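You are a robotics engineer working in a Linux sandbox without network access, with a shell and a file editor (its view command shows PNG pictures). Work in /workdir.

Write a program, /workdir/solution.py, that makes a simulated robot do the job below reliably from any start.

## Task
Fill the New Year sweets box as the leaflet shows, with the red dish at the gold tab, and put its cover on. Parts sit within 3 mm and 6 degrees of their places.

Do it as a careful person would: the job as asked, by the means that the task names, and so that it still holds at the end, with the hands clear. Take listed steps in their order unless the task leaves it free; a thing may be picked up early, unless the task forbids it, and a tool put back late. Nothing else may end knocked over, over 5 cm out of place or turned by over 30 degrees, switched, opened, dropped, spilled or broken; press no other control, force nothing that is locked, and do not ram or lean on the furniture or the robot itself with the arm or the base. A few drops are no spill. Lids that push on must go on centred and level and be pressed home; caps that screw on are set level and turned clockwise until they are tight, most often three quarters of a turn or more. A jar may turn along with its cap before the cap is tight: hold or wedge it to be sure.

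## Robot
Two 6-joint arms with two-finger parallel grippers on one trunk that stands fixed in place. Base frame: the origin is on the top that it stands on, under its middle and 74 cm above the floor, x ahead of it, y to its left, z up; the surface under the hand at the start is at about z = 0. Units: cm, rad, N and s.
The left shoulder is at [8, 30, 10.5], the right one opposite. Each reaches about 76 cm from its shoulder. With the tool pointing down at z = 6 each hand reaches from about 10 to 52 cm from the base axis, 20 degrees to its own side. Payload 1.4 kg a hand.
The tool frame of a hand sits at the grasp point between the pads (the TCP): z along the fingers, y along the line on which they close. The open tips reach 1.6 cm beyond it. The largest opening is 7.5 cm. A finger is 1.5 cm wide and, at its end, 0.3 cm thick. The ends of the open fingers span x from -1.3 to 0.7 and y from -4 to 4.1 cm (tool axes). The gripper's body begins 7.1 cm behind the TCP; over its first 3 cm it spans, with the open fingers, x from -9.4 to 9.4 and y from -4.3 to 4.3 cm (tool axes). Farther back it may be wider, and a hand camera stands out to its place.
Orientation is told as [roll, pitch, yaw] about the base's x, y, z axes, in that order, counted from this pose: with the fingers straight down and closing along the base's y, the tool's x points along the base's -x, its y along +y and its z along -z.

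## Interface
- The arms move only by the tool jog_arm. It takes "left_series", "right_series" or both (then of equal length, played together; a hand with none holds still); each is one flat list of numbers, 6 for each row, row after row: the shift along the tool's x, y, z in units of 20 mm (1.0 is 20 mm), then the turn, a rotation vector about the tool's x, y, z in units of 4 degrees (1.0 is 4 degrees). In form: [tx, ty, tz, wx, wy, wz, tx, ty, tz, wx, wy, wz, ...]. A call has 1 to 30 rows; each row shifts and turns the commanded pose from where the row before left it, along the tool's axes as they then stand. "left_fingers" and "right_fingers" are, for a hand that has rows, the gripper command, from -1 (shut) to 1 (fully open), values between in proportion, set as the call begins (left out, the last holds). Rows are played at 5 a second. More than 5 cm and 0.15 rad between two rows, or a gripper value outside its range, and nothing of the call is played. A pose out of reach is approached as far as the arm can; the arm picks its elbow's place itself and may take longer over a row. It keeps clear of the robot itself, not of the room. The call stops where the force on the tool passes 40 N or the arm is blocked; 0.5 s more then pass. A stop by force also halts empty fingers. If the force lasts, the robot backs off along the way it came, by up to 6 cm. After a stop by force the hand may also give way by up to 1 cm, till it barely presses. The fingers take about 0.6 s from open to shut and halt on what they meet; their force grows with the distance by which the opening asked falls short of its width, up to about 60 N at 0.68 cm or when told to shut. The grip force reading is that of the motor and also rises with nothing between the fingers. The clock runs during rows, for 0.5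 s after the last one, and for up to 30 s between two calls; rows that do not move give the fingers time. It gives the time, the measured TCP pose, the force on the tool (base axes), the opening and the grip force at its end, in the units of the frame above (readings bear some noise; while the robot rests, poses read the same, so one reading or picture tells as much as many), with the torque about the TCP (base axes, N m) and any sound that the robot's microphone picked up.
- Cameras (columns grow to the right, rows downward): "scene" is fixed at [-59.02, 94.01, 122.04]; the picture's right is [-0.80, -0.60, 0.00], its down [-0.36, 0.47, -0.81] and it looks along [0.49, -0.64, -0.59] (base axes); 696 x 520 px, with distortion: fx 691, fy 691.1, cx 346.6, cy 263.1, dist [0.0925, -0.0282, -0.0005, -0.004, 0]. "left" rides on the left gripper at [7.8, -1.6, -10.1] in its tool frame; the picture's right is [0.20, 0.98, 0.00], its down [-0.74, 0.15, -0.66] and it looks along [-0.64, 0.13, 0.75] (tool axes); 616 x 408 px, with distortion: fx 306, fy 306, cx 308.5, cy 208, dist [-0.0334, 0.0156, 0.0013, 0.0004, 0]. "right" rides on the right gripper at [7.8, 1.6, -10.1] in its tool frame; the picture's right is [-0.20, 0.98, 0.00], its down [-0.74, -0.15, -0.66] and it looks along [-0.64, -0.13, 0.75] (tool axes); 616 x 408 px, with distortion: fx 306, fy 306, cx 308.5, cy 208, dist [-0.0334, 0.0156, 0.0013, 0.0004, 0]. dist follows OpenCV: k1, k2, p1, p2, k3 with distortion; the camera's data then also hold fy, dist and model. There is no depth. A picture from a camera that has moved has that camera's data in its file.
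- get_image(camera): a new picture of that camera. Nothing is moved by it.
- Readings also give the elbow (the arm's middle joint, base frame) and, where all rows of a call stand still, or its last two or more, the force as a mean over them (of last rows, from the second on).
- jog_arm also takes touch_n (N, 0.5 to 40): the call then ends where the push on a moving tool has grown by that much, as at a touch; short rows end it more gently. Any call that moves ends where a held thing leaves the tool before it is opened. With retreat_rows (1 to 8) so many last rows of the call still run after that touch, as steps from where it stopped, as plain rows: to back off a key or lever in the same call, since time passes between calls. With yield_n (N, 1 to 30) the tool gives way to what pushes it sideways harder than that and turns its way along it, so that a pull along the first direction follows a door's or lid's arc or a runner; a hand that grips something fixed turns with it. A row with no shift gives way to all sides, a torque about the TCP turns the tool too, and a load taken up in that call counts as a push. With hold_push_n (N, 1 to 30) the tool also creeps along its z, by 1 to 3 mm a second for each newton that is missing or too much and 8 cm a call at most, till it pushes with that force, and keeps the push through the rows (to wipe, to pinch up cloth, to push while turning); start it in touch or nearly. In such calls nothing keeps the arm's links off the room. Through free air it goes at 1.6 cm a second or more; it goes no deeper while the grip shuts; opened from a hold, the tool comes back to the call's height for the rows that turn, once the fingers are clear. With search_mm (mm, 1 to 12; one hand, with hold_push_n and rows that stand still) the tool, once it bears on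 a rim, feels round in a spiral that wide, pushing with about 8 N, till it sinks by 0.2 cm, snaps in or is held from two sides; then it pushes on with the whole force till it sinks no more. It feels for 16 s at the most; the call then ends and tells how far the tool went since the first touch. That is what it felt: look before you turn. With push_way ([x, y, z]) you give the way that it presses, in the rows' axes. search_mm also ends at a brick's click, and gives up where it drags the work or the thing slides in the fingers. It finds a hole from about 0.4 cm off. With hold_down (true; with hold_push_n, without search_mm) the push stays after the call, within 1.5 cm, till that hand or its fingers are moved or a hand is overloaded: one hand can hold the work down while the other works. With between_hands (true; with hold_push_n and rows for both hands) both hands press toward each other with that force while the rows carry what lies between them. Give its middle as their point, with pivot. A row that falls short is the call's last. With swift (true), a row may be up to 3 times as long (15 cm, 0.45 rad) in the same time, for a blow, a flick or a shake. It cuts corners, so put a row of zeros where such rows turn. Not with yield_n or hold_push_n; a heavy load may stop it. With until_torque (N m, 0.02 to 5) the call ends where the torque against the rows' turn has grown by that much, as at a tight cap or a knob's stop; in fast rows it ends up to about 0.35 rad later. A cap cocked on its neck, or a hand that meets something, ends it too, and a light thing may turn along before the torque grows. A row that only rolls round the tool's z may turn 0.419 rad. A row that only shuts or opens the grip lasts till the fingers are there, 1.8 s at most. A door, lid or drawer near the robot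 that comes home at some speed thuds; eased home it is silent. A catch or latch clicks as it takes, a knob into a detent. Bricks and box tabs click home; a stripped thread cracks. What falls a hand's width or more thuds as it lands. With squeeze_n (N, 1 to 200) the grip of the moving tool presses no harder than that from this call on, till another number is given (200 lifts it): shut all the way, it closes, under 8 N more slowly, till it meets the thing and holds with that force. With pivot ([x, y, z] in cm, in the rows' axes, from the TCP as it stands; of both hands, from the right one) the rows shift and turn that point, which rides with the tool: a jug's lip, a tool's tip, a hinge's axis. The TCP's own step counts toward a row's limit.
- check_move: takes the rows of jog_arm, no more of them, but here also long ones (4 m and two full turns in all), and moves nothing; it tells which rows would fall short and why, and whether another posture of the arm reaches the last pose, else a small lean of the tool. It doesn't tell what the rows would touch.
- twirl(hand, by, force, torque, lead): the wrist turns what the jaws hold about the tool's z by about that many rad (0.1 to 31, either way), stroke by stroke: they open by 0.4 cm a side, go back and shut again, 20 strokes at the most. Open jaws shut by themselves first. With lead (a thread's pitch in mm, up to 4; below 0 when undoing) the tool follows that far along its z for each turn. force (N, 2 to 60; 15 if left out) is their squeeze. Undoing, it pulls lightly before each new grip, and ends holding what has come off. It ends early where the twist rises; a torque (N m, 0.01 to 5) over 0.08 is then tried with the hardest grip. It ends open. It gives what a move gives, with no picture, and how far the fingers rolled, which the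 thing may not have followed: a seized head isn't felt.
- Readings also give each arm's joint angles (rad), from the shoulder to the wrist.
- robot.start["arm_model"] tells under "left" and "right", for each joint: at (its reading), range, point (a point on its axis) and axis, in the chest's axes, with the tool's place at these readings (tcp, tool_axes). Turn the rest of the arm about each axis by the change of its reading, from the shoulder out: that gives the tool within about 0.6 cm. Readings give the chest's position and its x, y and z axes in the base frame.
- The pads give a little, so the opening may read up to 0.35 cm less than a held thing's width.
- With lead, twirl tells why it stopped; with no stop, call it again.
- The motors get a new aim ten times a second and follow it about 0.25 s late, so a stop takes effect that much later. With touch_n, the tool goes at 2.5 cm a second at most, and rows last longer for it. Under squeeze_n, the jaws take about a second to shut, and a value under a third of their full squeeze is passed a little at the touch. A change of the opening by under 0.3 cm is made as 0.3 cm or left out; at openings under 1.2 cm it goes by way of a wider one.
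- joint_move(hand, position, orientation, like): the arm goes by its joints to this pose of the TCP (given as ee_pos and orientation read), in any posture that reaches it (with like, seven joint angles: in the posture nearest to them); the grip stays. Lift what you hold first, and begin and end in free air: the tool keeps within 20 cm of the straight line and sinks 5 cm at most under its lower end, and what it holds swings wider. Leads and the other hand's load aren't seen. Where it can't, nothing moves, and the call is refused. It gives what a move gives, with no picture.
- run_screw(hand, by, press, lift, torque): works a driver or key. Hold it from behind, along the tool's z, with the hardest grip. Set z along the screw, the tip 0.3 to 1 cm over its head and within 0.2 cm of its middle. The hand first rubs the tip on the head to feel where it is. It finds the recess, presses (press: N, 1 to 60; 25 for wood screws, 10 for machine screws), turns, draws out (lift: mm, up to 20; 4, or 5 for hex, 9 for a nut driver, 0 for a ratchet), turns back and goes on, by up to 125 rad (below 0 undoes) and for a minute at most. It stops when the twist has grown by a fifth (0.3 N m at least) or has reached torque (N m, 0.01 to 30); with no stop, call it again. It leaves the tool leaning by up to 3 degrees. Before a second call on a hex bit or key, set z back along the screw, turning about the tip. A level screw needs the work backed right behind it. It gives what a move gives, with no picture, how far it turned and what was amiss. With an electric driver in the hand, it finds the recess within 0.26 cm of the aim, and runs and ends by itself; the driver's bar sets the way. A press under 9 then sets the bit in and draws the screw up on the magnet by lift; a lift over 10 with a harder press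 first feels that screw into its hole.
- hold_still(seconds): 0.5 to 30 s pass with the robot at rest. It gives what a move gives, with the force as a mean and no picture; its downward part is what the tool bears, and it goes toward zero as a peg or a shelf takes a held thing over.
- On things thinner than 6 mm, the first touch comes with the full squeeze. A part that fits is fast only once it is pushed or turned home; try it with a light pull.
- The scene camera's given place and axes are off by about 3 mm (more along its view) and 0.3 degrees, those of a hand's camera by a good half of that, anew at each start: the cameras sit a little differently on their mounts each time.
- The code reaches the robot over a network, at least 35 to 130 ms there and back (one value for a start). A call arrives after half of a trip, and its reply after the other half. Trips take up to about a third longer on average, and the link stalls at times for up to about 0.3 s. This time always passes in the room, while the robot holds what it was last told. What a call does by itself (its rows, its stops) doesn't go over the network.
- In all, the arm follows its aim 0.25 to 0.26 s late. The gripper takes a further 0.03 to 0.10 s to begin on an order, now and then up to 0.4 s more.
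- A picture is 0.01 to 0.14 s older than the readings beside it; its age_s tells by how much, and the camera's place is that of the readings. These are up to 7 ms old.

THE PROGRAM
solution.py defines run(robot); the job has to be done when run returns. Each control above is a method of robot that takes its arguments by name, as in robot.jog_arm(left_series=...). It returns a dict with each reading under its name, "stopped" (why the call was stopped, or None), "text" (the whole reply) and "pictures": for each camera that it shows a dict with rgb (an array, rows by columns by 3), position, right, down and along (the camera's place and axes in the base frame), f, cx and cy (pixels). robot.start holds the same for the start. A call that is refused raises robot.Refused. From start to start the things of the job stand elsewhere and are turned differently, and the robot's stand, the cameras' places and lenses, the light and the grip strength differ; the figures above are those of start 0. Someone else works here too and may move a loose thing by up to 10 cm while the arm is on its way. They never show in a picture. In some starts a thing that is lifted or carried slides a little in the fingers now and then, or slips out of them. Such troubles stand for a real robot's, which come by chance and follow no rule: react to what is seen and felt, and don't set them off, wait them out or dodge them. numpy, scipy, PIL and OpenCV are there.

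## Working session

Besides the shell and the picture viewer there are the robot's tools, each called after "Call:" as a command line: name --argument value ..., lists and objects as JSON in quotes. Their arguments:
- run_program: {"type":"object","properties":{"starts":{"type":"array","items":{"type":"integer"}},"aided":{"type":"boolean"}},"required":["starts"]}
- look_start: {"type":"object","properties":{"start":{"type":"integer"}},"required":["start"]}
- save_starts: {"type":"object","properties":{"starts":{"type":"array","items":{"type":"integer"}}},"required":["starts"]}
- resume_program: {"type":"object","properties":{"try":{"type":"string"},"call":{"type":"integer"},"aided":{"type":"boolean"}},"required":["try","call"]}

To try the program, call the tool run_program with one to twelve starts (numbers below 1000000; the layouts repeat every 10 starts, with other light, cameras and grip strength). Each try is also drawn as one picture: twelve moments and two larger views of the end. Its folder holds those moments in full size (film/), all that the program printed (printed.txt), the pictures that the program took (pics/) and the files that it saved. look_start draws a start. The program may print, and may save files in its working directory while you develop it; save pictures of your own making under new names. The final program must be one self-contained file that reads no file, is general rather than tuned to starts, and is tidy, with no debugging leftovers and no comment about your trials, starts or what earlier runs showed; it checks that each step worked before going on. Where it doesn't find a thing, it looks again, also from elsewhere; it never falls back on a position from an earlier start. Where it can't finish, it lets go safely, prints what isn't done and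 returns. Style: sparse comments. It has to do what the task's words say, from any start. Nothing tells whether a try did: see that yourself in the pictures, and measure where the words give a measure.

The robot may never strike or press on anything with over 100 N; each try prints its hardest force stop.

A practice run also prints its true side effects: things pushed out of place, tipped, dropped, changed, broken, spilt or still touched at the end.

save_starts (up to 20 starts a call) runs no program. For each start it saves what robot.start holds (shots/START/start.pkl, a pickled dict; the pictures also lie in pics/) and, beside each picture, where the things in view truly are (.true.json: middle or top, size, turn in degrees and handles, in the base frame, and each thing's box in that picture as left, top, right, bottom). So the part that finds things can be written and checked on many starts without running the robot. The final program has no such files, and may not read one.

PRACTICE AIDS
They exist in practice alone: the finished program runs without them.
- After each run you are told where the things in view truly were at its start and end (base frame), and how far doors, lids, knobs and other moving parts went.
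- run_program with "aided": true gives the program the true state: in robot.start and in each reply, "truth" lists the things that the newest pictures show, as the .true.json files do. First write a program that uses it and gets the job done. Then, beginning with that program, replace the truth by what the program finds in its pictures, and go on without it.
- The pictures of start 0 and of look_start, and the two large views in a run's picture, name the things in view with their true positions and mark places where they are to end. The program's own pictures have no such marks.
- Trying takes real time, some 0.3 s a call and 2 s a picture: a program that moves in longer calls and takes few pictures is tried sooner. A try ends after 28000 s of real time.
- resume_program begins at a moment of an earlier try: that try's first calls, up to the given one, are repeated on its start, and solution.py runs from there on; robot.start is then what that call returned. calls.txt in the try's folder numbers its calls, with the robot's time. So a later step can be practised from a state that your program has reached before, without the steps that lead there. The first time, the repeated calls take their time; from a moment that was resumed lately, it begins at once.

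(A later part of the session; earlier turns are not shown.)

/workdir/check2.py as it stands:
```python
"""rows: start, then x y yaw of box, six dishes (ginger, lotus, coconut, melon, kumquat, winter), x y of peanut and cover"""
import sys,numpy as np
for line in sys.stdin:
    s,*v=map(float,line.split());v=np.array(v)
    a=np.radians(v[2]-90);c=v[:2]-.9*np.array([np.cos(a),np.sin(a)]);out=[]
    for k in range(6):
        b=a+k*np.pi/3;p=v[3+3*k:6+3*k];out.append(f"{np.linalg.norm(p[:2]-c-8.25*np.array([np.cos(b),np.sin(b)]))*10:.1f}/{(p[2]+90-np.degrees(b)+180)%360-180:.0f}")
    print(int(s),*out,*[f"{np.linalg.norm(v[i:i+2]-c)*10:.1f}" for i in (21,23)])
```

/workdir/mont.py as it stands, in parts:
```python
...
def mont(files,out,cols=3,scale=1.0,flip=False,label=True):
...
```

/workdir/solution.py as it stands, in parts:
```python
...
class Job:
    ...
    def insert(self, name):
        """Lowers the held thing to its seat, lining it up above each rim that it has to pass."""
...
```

Call:
run_program --starts '[270130,281241,292352,303463,314574,325685,336796,347807,358918,369029]'

```text
start 270130: the program ran to its end; ended at 453 s after 345 calls; force stops 0; side effects: none; picture: runs/053_start270130/film.png
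truly, at the start (base frame, cm): lacquer sweets box middle [29.0, -21.0, 1.5], turned -87.0 degrees; ginger dish middle [29.8, -64.0, 1.6], turned -102.0 degrees; lotus seed dish middle [47.0, -45.7, 1.6], turned 178.0 degrees; coconut dish middle [17.7, -42.3, 1.6], turned -175.0 degrees; melon seed dish middle [46.6, -62.1, 1.6], turned 4.0 degrees; kumquat dish middle [4.6, -59.8, 1.6], turned -125.0 degrees; winter melon dish middle [33.2, -43.4, 1.6], turned -106.0 degrees; peanut dish middle [50.0, -9.0, 2.5], turned -89.0 degrees; sweets box cover middle [28.5, 11.9, 4.2], turned -177.0 degrees
truly, at the end (base frame, cm): lacquer sweets box middle [29.0, -21.0, 1.5], turned -87.0 degrees; ginger dish middle [21.7, -21.4, 2.6], turned 92.0 degrees; lotus seed dish middle [26.2, -28.2, 2.6], turned 154.0 degrees; coconut dish middle [34.3, -27.9, 2.6], turned -147.0 degrees; melon seed dish middle [38.1, -20.6, 2.6], turned -87.0 degrees; kumquat dish middle [33.7, -13.6, 2.6], turned -27.0 degrees; winter melon dish middle [25.5, -14.0, 2.6], turned 33.0 degrees; peanut dish middle [29.8, -21.0, 3.5], turned -90.0 degrees; sweets box cover middle [30.0, -21.0, 5.2], turned 145.0 degrees; leaflet middle [65.2, -28.0, 13.3], turned -90.0 degrees; folded pink t-shirt middle [25.3, 90.7, 5.2], turned -90.0 degrees; folded white t-shirt middle [26.0, 90.7, 3.1], turned -89.0 degrees; folded blue t-shirt middle [24.7, 91.3, 1.0], turned -91.0 degrees

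start 281241: the program ran to its end; ended at 493 s after 403 calls; force stops 0; side effects: none; picture: runs/053_start281241/film.png
truly, at the start (base frame, cm): lacquer sweets box middle [26.9, -24.2, 1.5], turned -92.0 degrees; ginger dish middle [30.6, -61.7, 1.6], turned -86.0 degrees; lotus seed dish middle [45.1, -50.0, 1.6], turned -109.0 degrees; coconut dish middle [20.7, -46.0, 1.6], turned -95.0 degrees; melon seed dish middle [48.2, -69.8, 1.6], turned 66.0 degrees; kumquat dish middle [14.1, -59.9, 1.6], turned 5.0 degrees; winter melon dish middle [31.1, -45.8, 1.6], turned -91.0 degrees; peanut dish middle [48.8, -4.1, 2.5], turned -74.0 degrees; sweets box cover middle [42.0, 17.3, 4.2], turned -6.0 degrees
truly, at the end (base frame, cm): lacquer sweets box middle [26.9, -24.2, 1.5], turned -92.0 degrees; ginger dish middle [19.5, -24.1, 2.6], turned 89.0 degrees; lotus seed dish middle [23.4, -31.3, 2.6], turned 149.0 degrees; coconut dish middle [31.8, -31.6, 2.6], turned -151.0 degrees; melon seed dish middle [36.1, -24.4, 2.6], turned -91.0 degrees; kumquat dish middle [32.1, -17.2, 2.6], turned -31.0 degrees; winter melon dish middle [23.7, -17.0, 2.6], turned 29.0 degrees; peanut dish middle [27.7, -24.3, 3.5], turned -90.0 degrees; sweets box cover middle [27.7, -24.3, 5.2], turned -41.0 degrees; leaflet middle [65.9, -26.4, 13.3], turned -92.0 degrees; folded pink t-shirt middle [25.3, 90.7, 5.2], turned -90.0 degrees; folded white t-shirt middle [26.0, 90.7, 3.1], turned -89.0 degrees; folded blue t-shirt middle [24.7, 91.3, 1.0], turned -91.0 degrees

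start 292352: the program ran to its end; ended at 436 s after 356 calls; force stops 0; side effects: none; picture: runs/053_start292352/film.png
truly, at the start (base frame, cm): lacquer sweets box middle [26.2, -24.2, 1.5], turned -90.0 degrees; ginger dish middle [28.9, -62.8, 1.6], turned 76.0 degrees; lotus seed dish middle [51.2, -55.6, 1.6], turned -16.0 degrees; coconut dish middle [7.1, -50.7, 1.6], turned -115.0 degrees; melon seed dish middle [55.6, -70.9, 1.6], turned -70.0 degrees; kumquat dish middle [7.1, -65.7, 1.6], turned -98.0 degrees; winter melon dish middle [35.3, -45.7, 1.6], turned -80.0 degrees; peanut dish middle [48.9, -14.8, 2.5], turned -88.0 degrees; sweets box cover middle [35.3, 10.8, 4.2], turned 175.0 degrees
truly, at the end (base frame, cm): lacquer sweets box middle [26.2, -24.2, 1.5], turned -90.0 degrees; ginger dish middle [18.9, -24.2, 2.6], turned 91.0 degrees; lotus seed dish middle [23.1, -31.3, 2.6], turned 151.0 degrees; coconut dish middle [31.2, -31.4, 2.6], turned -150.0 degrees; melon seed dish middle [35.4, -24.2, 2.6], turned -90.0 degrees; kumquat dish middle [31.2, -17.1, 2.6], turned -30.0 degrees; winter melon dish middle [23.0, -17.1, 2.6], turned 30.0 degrees; peanut dish middle [27.1, -24.3, 3.5], turned -87.0 degrees; sweets box cover middle [27.1, -24.2, 5.2], turned 140.0 degrees; leaflet middle [65.9, -25.0, 13.3], turned -90.0 degrees; folded pink t-shirt middle [25.3, 90.7, 5.2], turned -90.0 degrees; folded white t-shirt middle [26.0, 90.7, 3.1], turned -89.0 degrees; folded blue t-shirt middle [24.7, 91.3, 1.0], turned -91.0 degrees

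start 303463: the program ran to its end; ended at 486 s after 379 calls; force stops 0; side effects: none; picture: runs/053_start303463/film.png
truly, at the start (base frame, cm): lacquer sweets box middle [29.1, -21.5, 1.5], turned -88.0 degrees; ginger dish middle [31.1, -72.0, 1.6], turned 84.0 degrees; lotus seed dish middle [45.9, -47.5, 1.6], turned -104.0 degrees; coconut dish middle [10.6, -46.8, 1.6], turned 34.0 degrees; melon seed dish middle [60.5, -60.1, 1.6], turned 11.0 degrees; kumquat dish middle [8.1, -65.8, 1.6], turned 144.0 degrees; winter melon dish middle [31.4, -52.1, 1.6], turned -83.0 degrees; peanut dish middle [49.9, -10.9, 2.5], turned -87.0 degrees; sweets box cover middle [36.0, 12.7, 4.2], turned 72.0 degrees; leaflet middle [65.7, -26.6, 13.3], turned -90.0 degrees
truly, at the end (base frame, cm): lacquer sweets box middle [29.1, -21.5, 1.5], turned -88.0 degrees; ginger dish middle [21.7, -21.9, 2.6], turned 92.0 degrees; lotus seed dish middle [26.1, -28.7, 2.6], turned 153.0 degrees; coconut dish middle [34.3, -28.5, 2.6], turned -148.0 degrees; melon seed dish middle [38.3, -21.3, 2.6], turned -88.0 degrees; kumquat dish middle [33.8, -14.2, 2.6], turned -28.0 degrees; winter melon dish middle [25.6, -14.5, 2.6], turned 32.0 degrees; peanut dish middle [30.0, -21.6, 3.5], turned -95.0 degrees; sweets box cover middle [30.0, -21.5, 5.2], turned 40.0 degrees; leaflet middle [65.7, -26.6, 13.3], turned -90.0 degrees; folded pink t-shirt middle [25.3, 90.7, 5.2], turned -90.0 degrees; folded white t-shirt middle [26.0, 90.7, 3.1], turned -89.0 degrees; folded blue t-shirt middle [24.7, 91.3, 1.0], turned -91.0 degrees
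Trying the cover part again: it has slid in the fingers.

start 314574: the program ran to its end; ended at 418 s after 338 calls; force stops 0; side effects: none; picture: runs/053_start314574/film.png
truly, at the start (base frame, cm): lacquer sweets box middle [29.7, -23.9, 1.5], turned -178.0 degrees; ginger dish middle [30.3, -64.0, 1.6], turned -89.0 degrees; lotus seed dish middle [46.0, -49.6, 1.6], turned -109.0 degrees; coconut dish middle [17.8, -52.4, 1.6], turned 11.0 degrees; melon seed dish middle [50.6, -64.3, 1.6], turned -156.0 degrees; kumquat dish middle [14.7, -64.8, 1.6], turned -152.0 degrees; winter melon dish middle [34.5, -50.7, 1.6], turned -88.0 degrees; peanut dish middle [50.3, -14.0, 2.5], turned -86.0 degrees; sweets box cover middle [39.3, 10.4, 4.2], turned -71.0 degrees
truly, at the end (base frame, cm): lacquer sweets box middle [29.7, -23.9, 1.5], turned -178.0 degrees; ginger dish middle [29.4, -16.7, 2.6], turned 2.0 degrees; lotus seed dish middle [22.4, -20.9, 2.6], turned 62.0 degrees; coconut dish middle [22.7, -29.2, 2.6], turned 122.0 degrees; melon seed dish middle [29.9, -33.0, 2.6], turned -178.0 degrees; kumquat dish middle [37.0, -28.8, 2.6], turned -118.0 degrees; winter melon dish middle [36.6, -20.5, 2.6], turned -58.0 degrees; peanut dish middle [29.6, -24.9, 3.5], turned -93.0 degrees; sweets box cover middle [29.7, -24.9, 5.2], turned -108.0 degrees; leaflet middle [66.2, -28.8, 13.3], turned -90.0 degrees; folded pink t-shirt middle [25.3, 90.7, 5.2], turned -90.0 degrees; folded white t-shirt middle [26.0, 90.7, 3.1], turned -89.0 degrees; folded blue t-shirt middle [24.7, 91.3, 1.0], turned -91.0 degrees
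Trying the yellow part again: it has slipped out of the fingers.

start 325685: the program ran to its end; ended at 408 s after 325 calls; force stops 0; side effects: none; picture: runs/053_start325685/film.png
truly, at the start (base frame, cm): lacquer sweets box middle [29.1, -25.0, 1.5], turned -86.0 degrees; ginger dish middle [29.8, -63.4, 1.6], turned -84.0 degrees; lotus seed dish middle [42.2, -48.6, 1.6], turned -86.0 degrees; coconut dish middle [20.0, -47.0, 1.6], turned -87.0 degrees; melon seed dish middle [47.3, -72.9, 1.6], turned 23.0 degrees; kumquat dish middle [15.4, -62.9, 1.6], turned -131.0 degrees; winter melon dish middle [30.2, -47.2, 1.6], turned -92.0 degrees; peanut dish middle [50.0, -18.0, 2.5], turned -92.0 degrees; sweets box cover middle [36.3, 12.1, 4.2], turned -67.0 degrees
truly, at the end (base frame, cm): lacquer sweets box middle [29.1, -25.0, 1.5], turned -86.0 degrees; ginger dish middle [21.8, -25.6, 2.6], turned 94.0 degrees; lotus seed dish middle [26.3, -32.4, 2.6], turned 154.0 degrees; coconut dish middle [34.6, -31.9, 2.6], turned -146.0 degrees; melon seed dish middle [38.2, -24.6, 2.6], turned -86.0 degrees; kumquat dish middle [33.6, -17.6, 2.6], turned -26.0 degrees; winter melon dish middle [25.4, -18.1, 2.6], turned 34.0 degrees; peanut dish middle [30.0, -25.1, 3.5], turned -88.0 degrees; sweets box cover middle [30.1, -25.1, 5.2], turned -109.0 degrees; leaflet middle [65.7, -27.8, 13.3], turned -90.0 degrees; folded pink t-shirt middle [25.3, 90.7, 5.2], turned -90.0 degrees; folded white t-shirt middle [26.0, 90.7, 3.1], turned -89.0 degrees; folded blue t-shirt middle [24.7, 91.3, 1.0], turned -91.0 degrees

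start 336796: the program ran to its end; ended at 466 s after 379 calls; force stops 0; side effects: none; picture: runs/053_start336796/film.png
truly, at the start (base frame, cm): lacquer sweets box middle [27.9, -20.6, 1.5], turned -84.0 degrees; ginger dish middle [26.9, -67.1, 1.6], turned 134.0 degrees; lotus seed dish middle [44.9, -49.2, 1.6], turned 70.0 degrees; coconut dish middle [10.6, -47.2, 1.6], turned 38.0 degrees; melon seed dish middle [57.7, -63.8, 1.6], turned -33.0 degrees; kumquat dish middle [6.2, -61.8, 1.6], turned -177.0 degrees; winter melon dish middle [31.8, -52.0, 1.6], turned -89.0 degrees; peanut dish middle [49.5, -12.2, 2.5], turned -82.0 degrees; sweets box cover middle [38.4, 16.2, 4.2], turned 102.0 degrees
truly, at the end (base frame, cm): lacquer sweets box middle [27.9, -20.6, 1.5], turned -84.0 degrees; ginger dish middle [20.5, -21.4, 2.6], turned 97.0 degrees; lotus seed dish middle [25.4, -28.1, 2.6], turned 157.0 degrees; coconut dish middle [33.6, -27.1, 2.6], turned -143.0 degrees; melon seed dish middle [36.9, -19.6, 2.6], turned -83.0 degrees; kumquat dish middle [32.0, -13.0, 2.6], turned -24.0 degrees; winter melon dish middle [23.8, -13.9, 2.6], turned 37.0 degrees; peanut dish middle [28.7, -20.6, 3.5], turned -88.0 degrees; sweets box cover middle [28.7, -20.6, 5.2], turned 71.0 degrees; leaflet middle [65.9, -23.3, 13.3], turned -91.0 degrees; folded pink t-shirt middle [25.3, 90.7, 5.2], turned -90.0 degrees; folded white t-shirt middle [26.0, 90.7, 3.1], turned -89.0 degrees; folded blue t-shirt middle [24.7, 91.3, 1.0], turned -91.0 degrees
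Trying the yellow part again: it has slid in the fingers.

start 347807: the program ran to its end; ended at 433 s after 323 calls; force stops 0; side effects: none; picture: runs/053_start347807/film.png
truly, at the start (base frame, cm): lacquer sweets box middle [30.3, -24.3, 1.5], turned -91.0 degrees; ginger dish middle [22.9, -74.8, 1.6], turned -14.0 degrees; lotus seed dish middle [45.2, -47.2, 1.6], turned -91.0 degrees; coconut dish middle [20.3, -46.0, 1.6], turned -99.0 degrees; melon seed dish middle [41.5, -64.5, 1.6], turned -88.0 degrees; kumquat dish middle [11.4, -60.4, 1.6], turned -19.0 degrees; winter melon dish middle [31.0, -50.1, 1.6], turned -91.0 degrees; peanut dish middle [50.3, -12.8, 2.5], turned -93.0 degrees; sweets box cover middle [38.3, 9.4, 4.2], turned -82.0 degrees
truly, at the end (base frame, cm): lacquer sweets box middle [30.3, -24.3, 1.5], turned -91.0 degrees; ginger dish middle [23.0, -24.1, 2.6], turned 89.0 degrees; lotus seed dish middle [27.0, -31.3, 2.6], turned 149.0 degrees; coconut dish middle [35.3, -31.6, 2.6], turned -151.0 degrees; melon seed dish middle [39.6, -24.3, 2.6], turned -91.0 degrees; kumquat dish middle [35.5, -17.1, 2.6], turned -31.0 degrees; winter melon dish middle [27.2, -17.0, 2.6], turned 29.0 degrees; peanut dish middle [31.2, -24.3, 3.5], turned -106.0 degrees; sweets box cover middle [31.2, -24.3, 5.2], turned -120.0 degrees; leaflet middle [66.0, -23.6, 13.3], turned -90.0 degrees; folded pink t-shirt middle [25.3, 90.7, 5.2], turned -90.0 degrees; folded white t-shirt middle [26.0, 90.7, 3.1], turned -89.0 degrees; folded blue t-shirt middle [24.7, 91.3, 1.0], turned -91.0 degrees

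start 358918: the program ran to its end; ended at 476 s after 364 calls; force stops 0; side effects: none; picture: runs/053_start358918/film.png
truly, at the start (base frame, cm): lacquer sweets box middle [26.1, -22.7, 1.5], turned 179.0 degrees; ginger dish middle [28.9, -63.1, 1.6], turned -75.0 degrees; lotus seed dish middle [48.7, -45.9, 1.6], turned 72.0 degrees; coconut dish middle [15.6, -48.3, 1.6], turned -98.0 degrees; melon seed dish middle [44.2, -65.6, 1.6], turned 77.0 degrees; kumquat dish middle [11.2, -67.9, 1.6], turned 42.0 degrees; winter melon dish middle [30.7, -45.6, 1.6], turned -68.0 degrees; peanut dish middle [49.5, -14.1, 2.5], turned -92.0 degrees; sweets box cover middle [41.9, 15.9, 4.2], turned -117.0 degrees; leaflet middle [65.7, -26.3, 13.3], turned -90.0 degrees
truly, at the end (base frame, cm): lacquer sweets box middle [26.1, -22.7, 1.5], turned 179.0 degrees; ginger dish middle [26.2, -15.4, 2.6], turned -1.0 degrees; lotus seed dish middle [18.9, -19.5, 2.6], turned 59.0 degrees; coconut dish middle [18.8, -27.8, 2.6], turned 119.0 degrees; melon seed dish middle [25.9, -32.0, 2.6], turned 179.0 degrees; kumquat dish middle [33.1, -27.9, 2.6], turned -121.0 degrees; winter melon dish middle [33.2, -19.6, 2.6], turned -61.0 degrees; peanut dish middle [26.0, -23.7, 3.5], turned -100.0 degrees; sweets box cover middle [26.0, -23.7, 5.2], turned -150.0 degrees; leaflet middle [65.7, -26.3, 13.3], turned -90.0 degrees; folded pink t-shirt middle [25.3, 90.7, 5.2], turned -90.0 degrees; folded white t-shirt middle [26.0, 90.7, 3.1], turned -89.0 degrees; folded blue t-shirt middle [24.7, 91.3, 1.0], turned -91.0 degrees

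start 369029: the program ran to its end; ended at 407 s after 322 calls; force stops 0; side effects: none; picture: runs/053_start369029/film.png
truly, at the start (base frame, cm): lacquer sweets box middle [27.5, -21.4, 1.5], turned -89.0 degrees; ginger dish middle [30.6, -63.4, 1.6], turned -85.0 degrees; lotus seed dish middle [46.8, -45.7, 1.6], turned 81.0 degrees; coconut dish middle [17.7, -43.2, 1.6], turned 30.0 degrees; melon seed dish middle [44.5, -60.6, 1.6], turned -176.0 degrees; kumquat dish middle [12.8, -64.8, 1.6], turned -23.0 degrees; winter melon dish middle [33.4, -46.3, 1.6], turned -89.0 degrees; peanut dish middle [49.1, -15.3, 2.5], turned -83.0 degrees; sweets box cover middle [36.7, 12.7, 4.2], turned -175.0 degrees
truly, at the end (base frame, cm): lacquer sweets box middle [27.5, -21.4, 1.5], turned -89.0 degrees; ginger dish middle [20.1, -21.6, 2.6], turned 91.0 degrees; lotus seed dish middle [24.3, -28.6, 2.6], turned 151.0 degrees; coconut dish middle [32.7, -28.5, 2.6], turned -149.0 degrees; melon seed dish middle [36.8, -21.2, 2.6], turned -90.0 degrees; kumquat dish middle [32.3, -14.2, 2.6], turned -29.0 degrees; winter melon dish middle [24.0, -14.3, 2.6], turned 31.0 degrees; peanut dish middle [28.3, -21.4, 3.5], turned -75.0 degrees; sweets box cover middle [28.4, -21.4, 5.2], turned 142.0 degrees; leaflet middle [66.0, -19.7, 13.3], turned -90.0 degrees; folded pink t-shirt middle [25.3, 90.7, 5.2], turned -90.0 degrees; folded white t-shirt middle [26.0, 90.7, 3.1], turned -89.0 degrees; folded blue t-shirt middle [24.7, 91.3, 1.0], turned -91.0 degrees
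```

```bash
cd /workdir && cat > rows053.txt <<'EOF'
270130 29.0 -21.0 -87 21.7 -21.4 92 26.2 -28.2 154 34.3 -27.9 -147 38.1 -20.6 -87 33.7 -13.6 -27 25.5 -14.0 33 29.8 -21.0 30.0 -21.0
281241 26.9 -24.2 -92 19.5 -24.1 89 23.4 -31.3 149 31.8 -31.6 -151 36.1 -24.4 -91 32.1 -17.2 -31 23.7 -17.0 29 27.7 -24.3 27.7 -24.3
292352 26.2 -24.2 -90 18.9 -24.2 91 23.1 -31.3 151 31.2 -31.4 -150 35.4 -24.2 -90 31.2 -17.1 -30 23.0 -17.1 30 27.1 -24.3 27.1 -24.2
303463 29.1 -21.5 -88 21.7 -21.9 92 26.1 -28.7 153 34.3 -28.5 -148 38.3 -21.3 -88 33.8 -14.2 -28 25.6 -14.5 32 30.0 -21.6 30.0 -21.5
314574 29.7 -23.9 -178 29.4 -16.7 2 22.4 -20.9 62 22.7 -29.2 122 29.9 -33.0 -178 37.0 -28.8 -118 36.6 -20.5 -58 29.6 -24.9 29.7 -24.9
325685 29.1 -25.0 -86 21.8 -25.6 94 26.3 -32.4 154 34.6 -31.9 -146 38.2 -24.6 -86 33.6 -17.6 -26 25.4 -18.1 34 30.0 -25.1 30.1 -25.1
336796 27.9 -20.6 -84 20.5 -21.4 97 25.4 -28.1 157 33.6 -27.1 -143 36.9 -19.6 -83 32.0 -13.0 -24 23.8 -13.9 37 28.7 -20.6 28.7 -20.6
347807 30.3 -24.3 -91 23.0 -24.1 89 27.0 -31.3 149 35.3 -31.6 -151 39.6 -24.3 -91 35.5 -17.1 -31 27.2 -17.0 29 31.2 -24.3 31.2 -24.3
358918 26.1 -22.7 179 26.2 -15.4 -1 18.9 -19.5 59 18.8 -27.8 119 25.9 -32.0 179 33.1 -27.9 -121 33.2 -19.6 -61 26.0 -23.7 26.0 -23.7
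369029 27.5 -21.4 -89 20.1 -21.6 91 24.3 -28.6 151 32.7 -28.5 -149 36.8 -21.2 -90 32.3 -14.2 -29 24.0 -14.3 31 28.3 -21.4 28.4 -21.4
EOF
python3 check2.py < rows053.txt; md5sum solution.py
```

```text
270130 0.4/-1 1.1/1 1.0/0 0.9/0 0.6/0 1.0/0 1.1 1.1
281241 1.7/1 0.8/1 1.5/1 1.3/1 0.8/1 2.3/1 1.2 1.2
292352 0.5/1 1.3/1 0.6/0 0.5/0 0.5/0 0.5/0 1.0 0.0
303463 1.5/0 0.6/1 0.8/0 1.3/0 0.7/0 0.4/0 1.3 0.3
314574 1.5/0 0.5/0 0.5/0 1.3/0 1.3/0 1.5/0 1.7 1.1
325685 0.9/0 0.9/0 1.2/0 2.4/0 0.8/0 0.2/-0 1.6 1.9
336796 1.0/1 0.7/1 0.9/1 1.1/1 1.5/0 1.6/1 1.3 1.3
347807 0.9/0 1.0/0 1.2/0 2.2/0 1.5/0 1.0/0 0.2 0.2
358918 0.6/0 1.9/0 2.1/0 1.6/0 0.8/0 1.0/0 1.3 1.3
369029 0.9/0 1.0/0 0.7/0 1.6/-1 1.0/0 1.5/0 1.0 0.2
b4bb5659e32ee1278f8e133925ec544e  solution.py
```

View /workdir/runs/053_start303463/film.png

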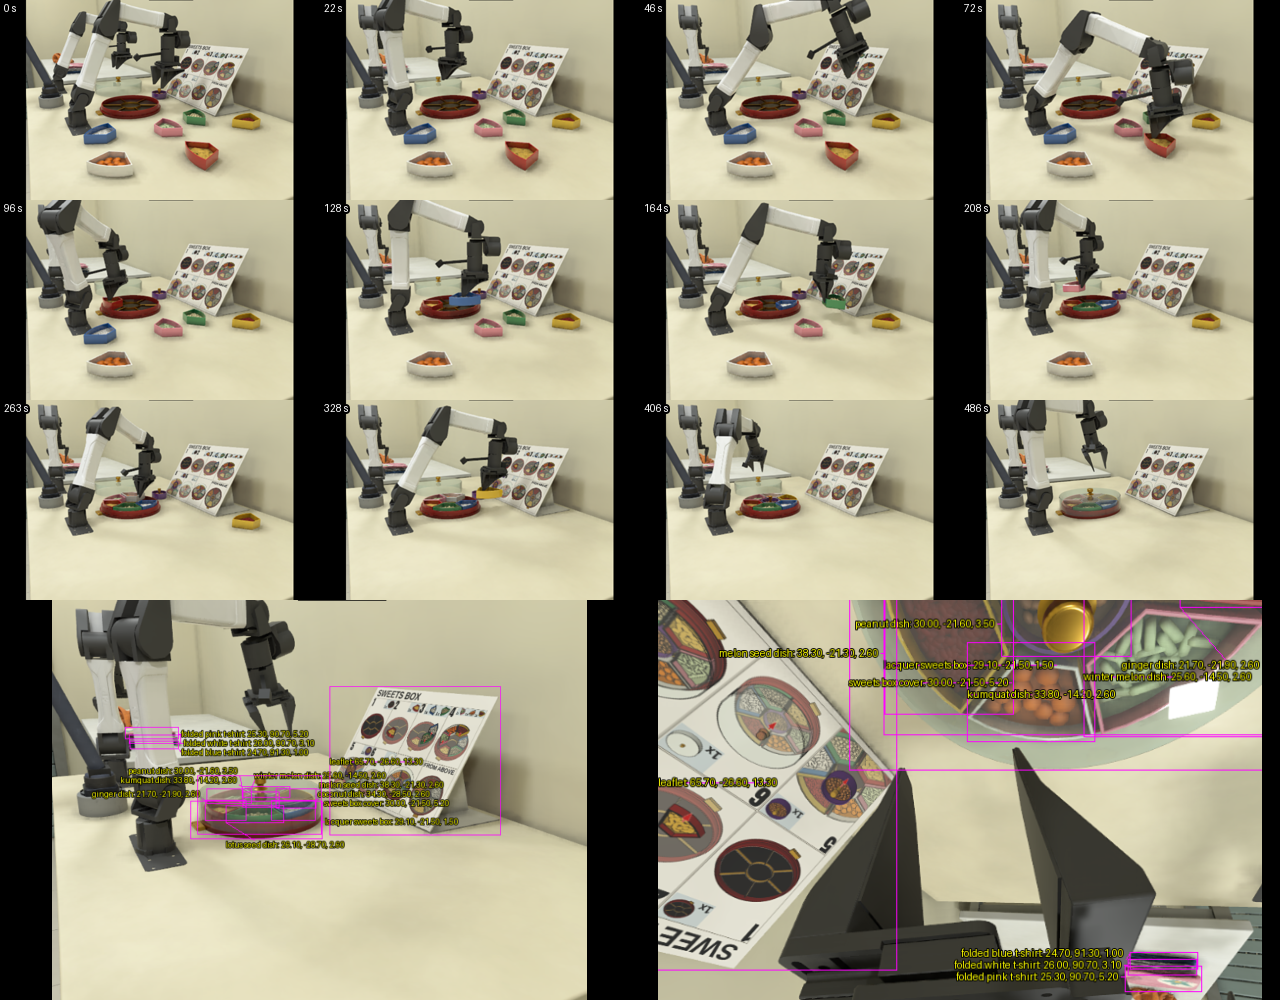

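Call:
run_program --starts '[470140,481251,492362,503473,514584,525695,536706,547817,558928,569039]'

```text
start 470140: the program ran to its end; ended at 534 s after 418 calls; force stops 0; side effects: none; picture: runs/054_start470140/film.png
truly, at the start (base frame, cm): lacquer sweets box middle [29.0, -21.0, 1.5], turned -87.0 degrees; ginger dish middle [29.8, -64.0, 1.6], turned -102.0 degrees; lotus seed dish middle [47.0, -45.7, 1.6], turned 178.0 degrees; coconut dish middle [17.7, -42.3, 1.6], turned -175.0 degrees; melon seed dish middle [46.6, -62.1, 1.6], turned 4.0 degrees; kumquat dish middle [4.6, -59.8, 1.6], turned -125.0 degrees; winter melon dish middle [33.2, -43.4, 1.6], turned -106.0 degrees; peanut dish middle [50.0, -9.0, 2.5], turned -89.0 degrees; sweets box cover middle [28.5, 11.9, 4.2], turned -177.0 degrees
truly, at the end (base frame, cm): lacquer sweets box middle [29.0, -21.0, 1.5], turned -87.0 degrees; ginger dish middle [21.7, -21.4, 2.6], turned 93.0 degrees; lotus seed dish middle [26.1, -28.3, 2.6], turned 154.0 degrees; coconut dish middle [34.3, -27.9, 2.6], turned -147.0 degrees; melon seed dish middle [38.1, -20.6, 2.6], turned -87.0 degrees; kumquat dish middle [33.7, -13.7, 2.6], turned -27.0 degrees; winter melon dish middle [25.4, -14.1, 2.6], turned 33.0 degrees; peanut dish middle [29.9, -21.0, 3.5], turned -98.0 degrees; sweets box cover middle [30.1, -21.0, 5.2], turned 133.0 degrees; leaflet middle [65.2, -28.0, 13.3], turned -90.0 degrees; folded pink t-shirt middle [25.3, 90.7, 5.2], turned -90.0 degrees; folded white t-shirt middle [26.0, 90.7, 3.1], turned -89.0 degrees; folded blue t-shirt middle [24.7, 91.3, 1.0], turned -91.0 degrees
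Trying the white part again: it has slipped out of the fingers.
Trying the cover part again: it has slipped out of the fingers.
Trying the cover part again: it has slipped out of the fingers.

start 481251: the program ran to its end; ended at 465 s after 368 calls; force stops 0; side effects: none; picture: runs/054_start481251/film.png
truly, at the start (base frame, cm): lacquer sweets box middle [26.9, -24.2, 1.5], turned -92.0 degrees; ginger dish middle [30.6, -61.7, 1.6], turned -86.0 degrees; lotus seed dish middle [45.1, -50.0, 1.6], turned -109.0 degrees; coconut dish middle [20.7, -46.0, 1.6], turned -95.0 degrees; melon seed dish middle [48.2, -69.8, 1.6], turned 66.0 degrees; kumquat dish middle [14.1, -59.9, 1.6], turned 5.0 degrees; winter melon dish middle [31.1, -45.8, 1.6], turned -91.0 degrees; peanut dish middle [48.8, -4.1, 2.5], turned -74.0 degrees; sweets box cover middle [42.0, 17.3, 4.2], turned -6.0 degrees
truly, at the end (base frame, cm): lacquer sweets box middle [26.9, -24.2, 1.5], turned -92.0 degrees; ginger dish middle [19.5, -24.1, 2.6], turned 89.0 degrees; lotus seed dish middle [23.5, -31.3, 2.6], turned 149.0 degrees; coconut dish middle [31.7, -31.5, 2.6], turned -151.0 degrees; melon seed dish middle [36.0, -24.5, 2.6], turned -91.0 degrees; kumquat dish middle [32.1, -17.3, 2.6], turned -31.0 degrees; winter melon dish middle [23.9, -17.1, 2.6], turned 29.0 degrees; peanut dish middle [27.8, -24.3, 3.5], turned -81.0 degrees; sweets box cover middle [27.9, -24.4, 5.2], turned -42.0 degrees; leaflet middle [65.9, -26.4, 13.3], turned -92.0 degrees; folded pink t-shirt middle [25.3, 90.7, 5.2], turned -90.0 degrees; folded white t-shirt middle [26.0, 90.7, 3.1], turned -89.0 degrees; folded blue t-shirt middle [24.7, 91.3, 1.0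], turned -91.0 degrees

start 492362: the program ran to its end; ended at 467 s after 369 calls; force stops 0; side effects: none; picture: runs/054_start492362/film.png
truly, at the start (base frame, cm): lacquer sweets box middle [26.2, -24.2, 1.5], turned -90.0 degrees; ginger dish middle [28.9, -62.8, 1.6], turned 76.0 degrees; lotus seed dish middle [51.2, -55.6, 1.6], turned -16.0 degrees; coconut dish middle [7.1, -50.7, 1.6], turned -115.0 degrees; melon seed dish middle [55.6, -70.9, 1.6], turned -70.0 degrees; kumquat dish middle [7.1, -65.7, 1.6], turned -98.0 degrees; winter melon dish middle [35.3, -45.7, 1.6], turned -80.0 degrees; peanut dish middle [48.9, -14.8, 2.5], turned -88.0 degrees; sweets box cover middle [35.3, 10.8, 4.2], turned 175.0 degrees
truly, at the end (base frame, cm): lacquer sweets box middle [26.2, -24.2, 1.5], turned -90.0 degrees; ginger dish middle [18.8, -24.2, 2.6], turned 91.0 degrees; lotus seed dish middle [23.0, -31.3, 2.6], turned 151.0 degrees; coconut dish middle [31.3, -31.3, 2.6], turned -150.0 degrees; melon seed dish middle [35.4, -24.2, 2.6], turned -89.0 degrees; kumquat dish middle [31.1, -17.1, 2.6], turned -29.0 degrees; winter melon dish middle [22.9, -17.1, 2.6], turned 31.0 degrees; peanut dish middle [27.0, -24.2, 3.5], turned -86.0 degrees; sweets box cover middle [27.2, -24.2, 5.2], turned 139.0 degrees; leaflet middle [65.9, -25.0, 13.3], turned -90.0 degrees; folded pink t-shirt middle [25.3, 90.7, 5.2], turned -90.0 degrees; folded white t-shirt middle [26.0, 90.7, 3.1], turned -89.0 degrees; folded blue t-shirt middle [24.7, 91.3, 1.0], turned -91.0 degrees

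start 503473: the program ran to its end; ended at 411 s after 326 calls; force stops 0; side effects: none; picture: runs/054_start503473/film.png
truly, at the start (base frame, cm): lacquer sweets box middle [29.1, -21.5, 1.5], turned -88.0 degrees; ginger dish middle [31.1, -72.0, 1.6], turned 84.0 degrees; lotus seed dish middle [45.9, -47.5, 1.6], turned -104.0 degrees; coconut dish middle [10.6, -46.8, 1.6], turned 34.0 degrees; melon seed dish middle [60.5, -60.1, 1.6], turned 11.0 degrees; kumquat dish middle [8.1, -65.8, 1.6], turned 144.0 degrees; winter melon dish middle [31.4, -52.1, 1.6], turned -83.0 degrees; peanut dish middle [49.9, -10.9, 2.5], turned -87.0 degrees; sweets box cover middle [36.0, 12.7, 4.2], turned 72.0 degrees; leaflet middle [65.7, -26.6, 13.3], turned -90.0 degrees
truly, at the end (base frame, cm): lacquer sweets box middle [29.1, -21.5, 1.5], turned -88.0 degrees; ginger dish middle [21.7, -21.7, 2.6], turned 92.0 degrees; lotus seed dish middle [26.1, -28.8, 2.6], turned 153.0 degrees; coconut dish middle [34.4, -28.5, 2.6], turned -148.0 degrees; melon seed dish middle [38.2, -21.2, 2.6], turned -88.0 degrees; kumquat dish middle [33.8, -14.2, 2.6], turned -28.0 degrees; winter melon dish middle [25.5, -14.4, 2.6], turned 32.0 degrees; peanut dish middle [30.0, -21.5, 3.5], turned -95.0 degrees; sweets box cover middle [30.0, -21.5, 5.2], turned 35.0 degrees; leaflet middle [65.7, -26.6, 13.3], turned -90.0 degrees; folded pink t-shirt middle [25.3, 90.7, 5.2], turned -90.0 degrees; folded white t-shirt middle [26.0, 90.7, 3.1], turned -89.0 degrees; folded blue t-shirt middle [24.7, 91.3, 1.0], turned -91.0 degrees

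start 514584: the program ran to its end; ended at 399 s after 335 calls; force stops 0; side effects: none; picture: runs/054_start514584/film.png
truly, at the start (base frame, cm): lacquer sweets box middle [29.7, -23.9, 1.5], turned -178.0 degrees; ginger dish middle [30.3, -64.0, 1.6], turned -89.0 degrees; lotus seed dish middle [46.0, -49.6, 1.6], turned -109.0 degrees; coconut dish middle [17.8, -52.4, 1.6], turned 11.0 degrees; melon seed dish middle [50.6, -64.3, 1.6], turned -156.0 degrees; kumquat dish middle [14.7, -64.8, 1.6], turned -152.0 degrees; winter melon dish middle [34.5, -50.7, 1.6], turned -88.0 degrees; peanut dish middle [50.3, -14.0, 2.5], turned -86.0 degrees; sweets box cover middle [39.3, 10.4, 4.2], turned -71.0 degrees
truly, at the end (base frame, cm): lacquer sweets box middle [29.7, -23.9, 1.5], turned -178.0 degrees; ginger dish middle [29.4, -16.6, 2.6], turned 2.0 degrees; lotus seed dish middle [22.4, -21.1, 2.6], turned 62.0 degrees; coconut dish middle [22.8, -29.2, 2.6], turned 122.0 degrees; melon seed dish middle [30.1, -33.0, 2.6], turned -178.0 degrees; kumquat dish middle [37.0, -28.8, 2.6], turned -118.0 degrees; winter melon dish middle [36.7, -20.4, 2.6], turned -58.0 degrees; peanut dish middle [29.6, -24.9, 3.5], turned -94.0 degrees; sweets box cover middle [29.7, -24.9, 5.2], turned -111.0 degrees; leaflet middle [66.2, -28.8, 13.3], turned -90.0 degrees; folded pink t-shirt middle [25.3, 90.7, 5.2], turned -90.0 degrees; folded white t-shirt middle [26.0, 90.7, 3.1], turned -89.0 degrees; folded blue t-shirt middle [24.7, 91.3, 1.0], turned -91.0 degrees

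start 525695: the program ran to its end; ended at 478 s after 385 calls; force stops 0; side effects: none; picture: runs/054_start525695/film.png
truly, at the start (base frame, cm): lacquer sweets box middle [29.1, -25.0, 1.5], turned -86.0 degrees; ginger dish middle [29.8, -63.4, 1.6], turned -84.0 degrees; lotus seed dish middle [42.2, -48.6, 1.6], turned -86.0 degrees; coconut dish middle [20.0, -47.0, 1.6], turned -87.0 degrees; melon seed dish middle [47.3, -72.9, 1.6], turned 23.0 degrees; kumquat dish middle [15.4, -62.9, 1.6], turned -131.0 degrees; winter melon dish middle [30.2, -47.2, 1.6], turned -92.0 degrees; peanut dish middle [50.0, -18.0, 2.5], turned -92.0 degrees; sweets box cover middle [36.3, 12.1, 4.2], turned -67.0 degrees
truly, at the end (base frame, cm): lacquer sweets box middle [29.1, -25.0, 1.5], turned -86.0 degrees; ginger dish middle [21.7, -25.5, 2.6], turned 94.0 degrees; lotus seed dish middle [26.3, -32.4, 2.6], turned 153.0 degrees; coconut dish middle [34.5, -31.9, 2.6], turned -146.0 degrees; melon seed dish middle [38.2, -24.5, 2.6], turned -86.0 degrees; kumquat dish middle [33.6, -17.6, 2.6], turned -26.0 degrees; winter melon dish middle [25.3, -18.1, 2.6], turned 34.0 degrees; peanut dish middle [29.9, -25.1, 3.5], turned -93.0 degrees; sweets box cover middle [29.9, -25.1, 5.2], turned -106.0 degrees; leaflet middle [65.7, -27.8, 13.3], turned -90.0 degrees; folded pink t-shirt middle [25.3, 90.7, 5.2], turned -90.0 degrees; folded white t-shirt middle [26.0, 90.7, 3.1], turned -89.0 degrees; folded blue t-shirt middle [24.7, 91.3, 1.0], turned -91.0 degrees
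Trying the yellow part again: it has slipped out of the fingers.
Trying the yellow part again: it has slipped out of the fingers.

start 536706: the program ran to its end; ended at 487 s after 372 calls; force stops 0; side effects: none; picture: runs/054_start536706/film.png
truly, at the start (base frame, cm): lacquer sweets box middle [27.9, -20.6, 1.5], turned -84.0 degrees; ginger dish middle [26.9, -67.1, 1.6], turned 134.0 degrees; lotus seed dish middle [44.9, -49.2, 1.6], turned 70.0 degrees; coconut dish middle [10.6, -47.2, 1.6], turned 38.0 degrees; melon seed dish middle [57.7, -63.8, 1.6], turned -33.0 degrees; kumquat dish middle [6.2, -61.8, 1.6], turned -177.0 degrees; winter melon dish middle [31.8, -52.0, 1.6], turned -89.0 degrees; peanut dish middle [49.5, -12.2, 2.5], turned -82.0 degrees; sweets box cover middle [38.4, 16.2, 4.2], turned 102.0 degrees
truly, at the end (base frame, cm): lacquer sweets box middle [29.7, -26.4, 1.5], turned -84.0 degrees; ginger dish middle [22.4, -27.2, 2.6], turned 97.0 degrees; lotus seed dish middle [27.2, -33.8, 2.6], turned 156.0 degrees; coconut dish middle [35.5, -32.9, 2.6], turned -144.0 degrees; melon seed dish middle [38.7, -25.4, 2.6], turned -84.0 degrees; kumquat dish middle [33.9, -18.8, 2.6], turned -24.0 degrees; winter melon dish middle [25.8, -19.7, 2.6], turned 36.0 degrees; peanut dish middle [30.6, -26.4, 3.5], turned -100.0 degrees; sweets box cover middle [30.6, -26.3, 5.2], turned 56.0 degrees; leaflet middle [65.9, -23.3, 13.3], turned -91.0 degrees; folded pink t-shirt middle [25.3, 90.7, 5.2], turned -90.0 degrees; folded white t-shirt middle [26.0, 90.7, 3.1], turned -89.0 degrees; folded blue t-shirt middle [24.7, 91.3, 1.0], turned -91.0 degrees

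start 547817: the program ran to its end; ended at 416 s after 327 calls; force stops 0; side effects: none; picture: runs/054_start547817/film.png
truly, at the start (base frame, cm): lacquer sweets box middle [30.3, -24.3, 1.5], turned -91.0 degrees; ginger dish middle [22.9, -74.8, 1.6], turned -14.0 degrees; lotus seed dish middle [45.2, -47.2, 1.6], turned -91.0 degrees; coconut dish middle [20.3, -46.0, 1.6], turned -99.0 degrees; melon seed dish middle [41.5, -64.5, 1.6], turned -88.0 degrees; kumquat dish middle [11.4, -60.4, 1.6], turned -19.0 degrees; winter melon dish middle [31.0, -50.1, 1.6], turned -91.0 degrees; peanut dish middle [50.3, -12.8, 2.5], turned -93.0 degrees; sweets box cover middle [38.3, 9.4, 4.2], turned -82.0 degrees
truly, at the end (base frame, cm): lacquer sweets box middle [30.3, -24.3, 1.5], turned -91.0 degrees; ginger dish middle [22.9, -24.3, 2.6], turned 89.0 degrees; lotus seed dish middle [26.9, -31.4, 2.6], turned 149.0 degrees; coconut dish middle [35.2, -31.7, 2.6], turned -151.0 degrees; melon seed dish middle [39.5, -24.4, 2.6], turned -91.0 degrees; kumquat dish middle [35.4, -17.3, 2.6], turned -31.0 degrees; winter melon dish middle [27.2, -17.2, 2.6], turned 29.0 degrees; peanut dish middle [31.2, -24.4, 3.5], turned -100.0 degrees; sweets box cover middle [31.2, -24.4, 5.2], turned -120.0 degrees; leaflet middle [66.0, -23.6, 13.3], turned -90.0 degrees; folded pink t-shirt middle [25.3, 90.7, 5.2], turned -90.0 degrees; folded white t-shirt middle [26.0, 90.7, 3.1], turned -89.0 degrees; folded blue t-shirt middle [24.7, 91.3, 1.0], turned -91.0 degrees

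start 558928: the program ran to its end; ended at 462 s after 378 calls; force stops 0; side effects: none; picture: runs/054_start558928/film.png
truly, at the start (base frame, cm): lacquer sweets box middle [26.1, -22.7, 1.5], turned 179.0 degrees; ginger dish middle [28.9, -63.1, 1.6], turned -75.0 degrees; lotus seed dish middle [48.7, -45.9, 1.6], turned 72.0 degrees; coconut dish middle [15.6, -48.3, 1.6], turned -98.0 degrees; melon seed dish middle [44.2, -65.6, 1.6], turned 77.0 degrees; kumquat dish middle [11.2, -67.9, 1.6], turned 42.0 degrees; winter melon dish middle [30.7, -45.6, 1.6], turned -68.0 degrees; peanut dish middle [49.5, -14.1, 2.5], turned -92.0 degrees; sweets box cover middle [41.9, 15.9, 4.2], turned -117.0 degrees; leaflet middle [65.7, -26.3, 13.3], turned -90.0 degrees
truly, at the end (base frame, cm): lacquer sweets box middle [26.1, -22.7, 1.5], turned 179.0 degrees; ginger dish middle [26.2, -15.5, 2.6], turned -1.0 degrees; lotus seed dish middle [19.0, -19.4, 2.6], turned 59.0 degrees; coconut dish middle [18.9, -27.7, 2.6], turned 119.0 degrees; melon seed dish middle [25.9, -31.9, 2.6], turned 180.0 degrees; kumquat dish middle [33.2, -27.9, 2.6], turned -121.0 degrees; winter melon dish middle [33.2, -19.6, 2.6], turned -61.0 degrees; peanut dish middle [26.0, -23.7, 3.5], turned -95.0 degrees; sweets box cover middle [26.1, -23.7, 5.2], turned -145.0 degrees; leaflet middle [65.7, -26.3, 13.3], turned -90.0 degrees; folded pink t-shirt middle [25.3, 90.7, 5.2], turned -90.0 degrees; folded white t-shirt middle [26.0, 90.7, 3.1], turned -89.0 degrees; folded blue t-shirt middle [24.7, 91.3, 1.0], turned -91.0 degrees

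start 569039: the program ran to its end; ended at 402 s after 312 calls; force stops 0; side effects: none; picture: runs/054_start569039/film.png
truly, at the start (base frame, cm): lacquer sweets box middle [27.5, -21.4, 1.5], turned -89.0 degrees; ginger dish middle [30.6, -63.4, 1.6], turned -85.0 degrees; lotus seed dish middle [46.8, -45.7, 1.6], turned 81.0 degrees; coconut dish middle [17.7, -43.2, 1.6], turned 30.0 degrees; melon seed dish middle [44.5, -60.6, 1.6], turned -176.0 degrees; kumquat dish middle [12.8, -64.8, 1.6], turned -23.0 degrees; winter melon dish middle [33.4, -46.3, 1.6], turned -89.0 degrees; peanut dish middle [49.1, -15.3, 2.5], turned -83.0 degrees; sweets box cover middle [36.7, 12.7, 4.2], turned -175.0 degrees
truly, at the end (base frame, cm): lacquer sweets box middle [27.5, -21.4, 1.5], turned -89.0 degrees; ginger dish middle [20.2, -21.7, 2.6], turned 91.0 degrees; lotus seed dish middle [24.4, -28.6, 2.6], turned 151.0 degrees; coconut dish middle [32.7, -28.5, 2.6], turned -149.0 degrees; melon seed dish middle [36.7, -21.3, 2.6], turned -89.0 degrees; kumquat dish middle [32.4, -14.3, 2.6], turned -29.0 degrees; winter melon dish middle [24.1, -14.4, 2.6], turned 32.0 degrees; peanut dish middle [28.4, -21.5, 3.5], turned -75.0 degrees; sweets box cover middle [28.4, -21.5, 5.2], turned 157.0 degrees; leaflet middle [66.0, -19.7, 13.3], turned -90.0 degrees; folded pink t-shirt middle [25.3, 90.7, 5.2], turned -90.0 degrees; folded white t-shirt middle [26.0, 90.7, 3.1], turned -89.0 degrees; folded blue t-shirt middle [24.7, 91.3, 1.0], turned -91.0 degrees
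```

```bash
cd /workdir && cat > rows054.txt <<'EOF'
470140 29.0 -21.0 -87 21.7 -21.4 93 26.1 -28.3 154 34.3 -27.9 -147 38.1 -20.6 -87 33.7 -13.7 -27 25.4 -14.1 33 29.9 -21.0 30.1 -21.0
481251 26.9 -24.2 -92 19.5 -24.1 89 23.5 -31.3 149 31.7 -31.5 -151 36.0 -24.5 -91 32.1 -17.3 -31 23.9 -17.1 29 27.8 -24.3 27.9 -24.4
492362 26.2 -24.2 -90 18.8 -24.2 91 23.0 -31.3 151 31.3 -31.3 -150 35.4 -24.2 -89 31.1 -17.1 -29 22.9 -17.1 31 27.0 -24.2 27.2 -24.2
503473 29.1 -21.5 -88 21.7 -21.7 92 26.1 -28.8 153 34.4 -28.5 -148 38.2 -21.2 -88 33.8 -14.2 -28 25.5 -14.4 32 30.0 -21.5 30.0 -21.5
514584 29.7 -23.9 -178 29.4 -16.6 2 22.4 -21.1 62 22.8 -29.2 122 30.1 -33.0 -178 37.0 -28.8 -118 36.7 -20.4 -58 29.6 -24.9 29.7 -24.9
525695 29.1 -25.0 -86 21.7 -25.5 94 26.3 -32.4 153 34.5 -31.9 -146 38.2 -24.5 -86 33.6 -17.6 -26 25.3 -18.1 34 29.9 -25.1 29.9 -25.1
536706 29.7 -26.4 -84 22.4 -27.2 97 27.2 -33.8 156 35.5 -32.9 -144 38.7 -25.4 -84 33.9 -18.8 -24 25.8 -19.7 36 30.6 -26.4 30.6 -26.3
547817 30.3 -24.3 -91 22.9 -24.3 89 26.9 -31.4 149 35.2 -31.7 -151 39.5 -24.4 -91 35.4 -17.3 -31 27.2 -17.2 29 31.2 -24.4 31.2 -24.4
558928 26.1 -22.7 179 26.2 -15.5 -1 19.0 -19.4 59 18.9 -27.7 119 25.9 -31.9 180 33.2 -27.9 -121 33.2 -19.6 -61 26.0 -23.7 26.1 -23.7
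569039 27.5 -21.4 -89 20.2 -21.7 91 24.4 -28.6 151 32.7 -28.5 -149 36.7 -21.3 -89 32.4 -14.3 -29 24.1 -14.4 32 28.4 -21.5 28.4 -21.5
EOF
python3 check2.py < rows054.txt; python3 - <<'EOF'
import glob,cv2,numpy as np,sys
sys.path.insert(0,'/workdir'); from mont import mont
d='/workdir/runs/054_start536706'
mont(sorted(glob.glob(d+'/pics/*right.png'))[1:10],'/tmp/a.png',3,.7,True)
EOF
sed -n 1,34p runs/054_start536706/calls.txt | cut -c1-110; md5sum solution.py old/solution_053.py runs/054_start536706/solution.py
```

```text
470140 0.4/0 0.5/1 1.0/0 0.9/0 1.1/0 0.7/0 0.5 2.1
481251 1.7/1 1.0/1 0.3/1 0.5/1 1.0/1 1.6/1 0.7 2.0
492362 0.5/1 0.5/1 0.9/0 0.5/1 1.3/1 0.9/1 1.0 1.0
503473 0.8/0 0.5/1 0.5/0 0.5/0 0.7/0 1.5/0 0.3 0.3
514584 0.6/0 1.8/0 0.7/0 0.9/0 1.3/0 0.4/0 1.7 1.1
525695 0.7/0 0.9/-1 1.7/0 1.4/0 0.8/0 0.8/-0 1.9 1.9
536706 0.3/1 0.6/0 1.0/0 1.1/0 0.6/0 0.9/-0 0.9 0.1
547817 1.4/0 0.5/0 1.7/0 0.8/0 0.7/0 1.0/0 0.8 0.8
558928 1.5/0 0.5/0 1.1/0 0.7/1 0.7/0 1.0/0 1.3 1.0
569039 1.8/0 0.0/0 0.7/0 0.8/0 1.3/0 1.0/1 1.2 1.2
1 3.6 s jog_arm
2 5.7 s jog_arm
3 5.8 s get_image
4 9.8 s check_move
5 13.6 s jog_arm
6 13.7 s get_image
7 14.0 s check_move
8 17.5 s jog_arm
9 17.6 s get_image
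10 18.0 s check_move
11 23.8 s jog_arm
12 23.9 s get_image
13 24.2 s check_move
14 27.5 s jog_arm
15 27.6 s get_image
16 28.2 s check_move
17 30.1 s jog_arm
18 30.2 s get_image
19 31.0 s check_move
20 35.4 s jog_arm
21 35.6 s get_image
22 36.3 s check_move
23 39.6 s jog_arm
24 39.9 s get_image
25 40.5 s check_move
26 42.3 s jog_arm
27 42.4 s get_image
28 43.0 s check_move
29 47.6 s jog_arm
30 47.7 s get_image
31 48.1 s check_move
32 51.6 s jog_arm
33 51.7 s get_image
34 52.5 s check_move
b4bb5659e32ee1278f8e133925ec544e  solution.py
b4bb5659e32ee1278f8e133925ec544e  old/solution_053.py
b4bb5659e32ee1278f8e133925ec544e  runs/054_start536706/solution.py
```

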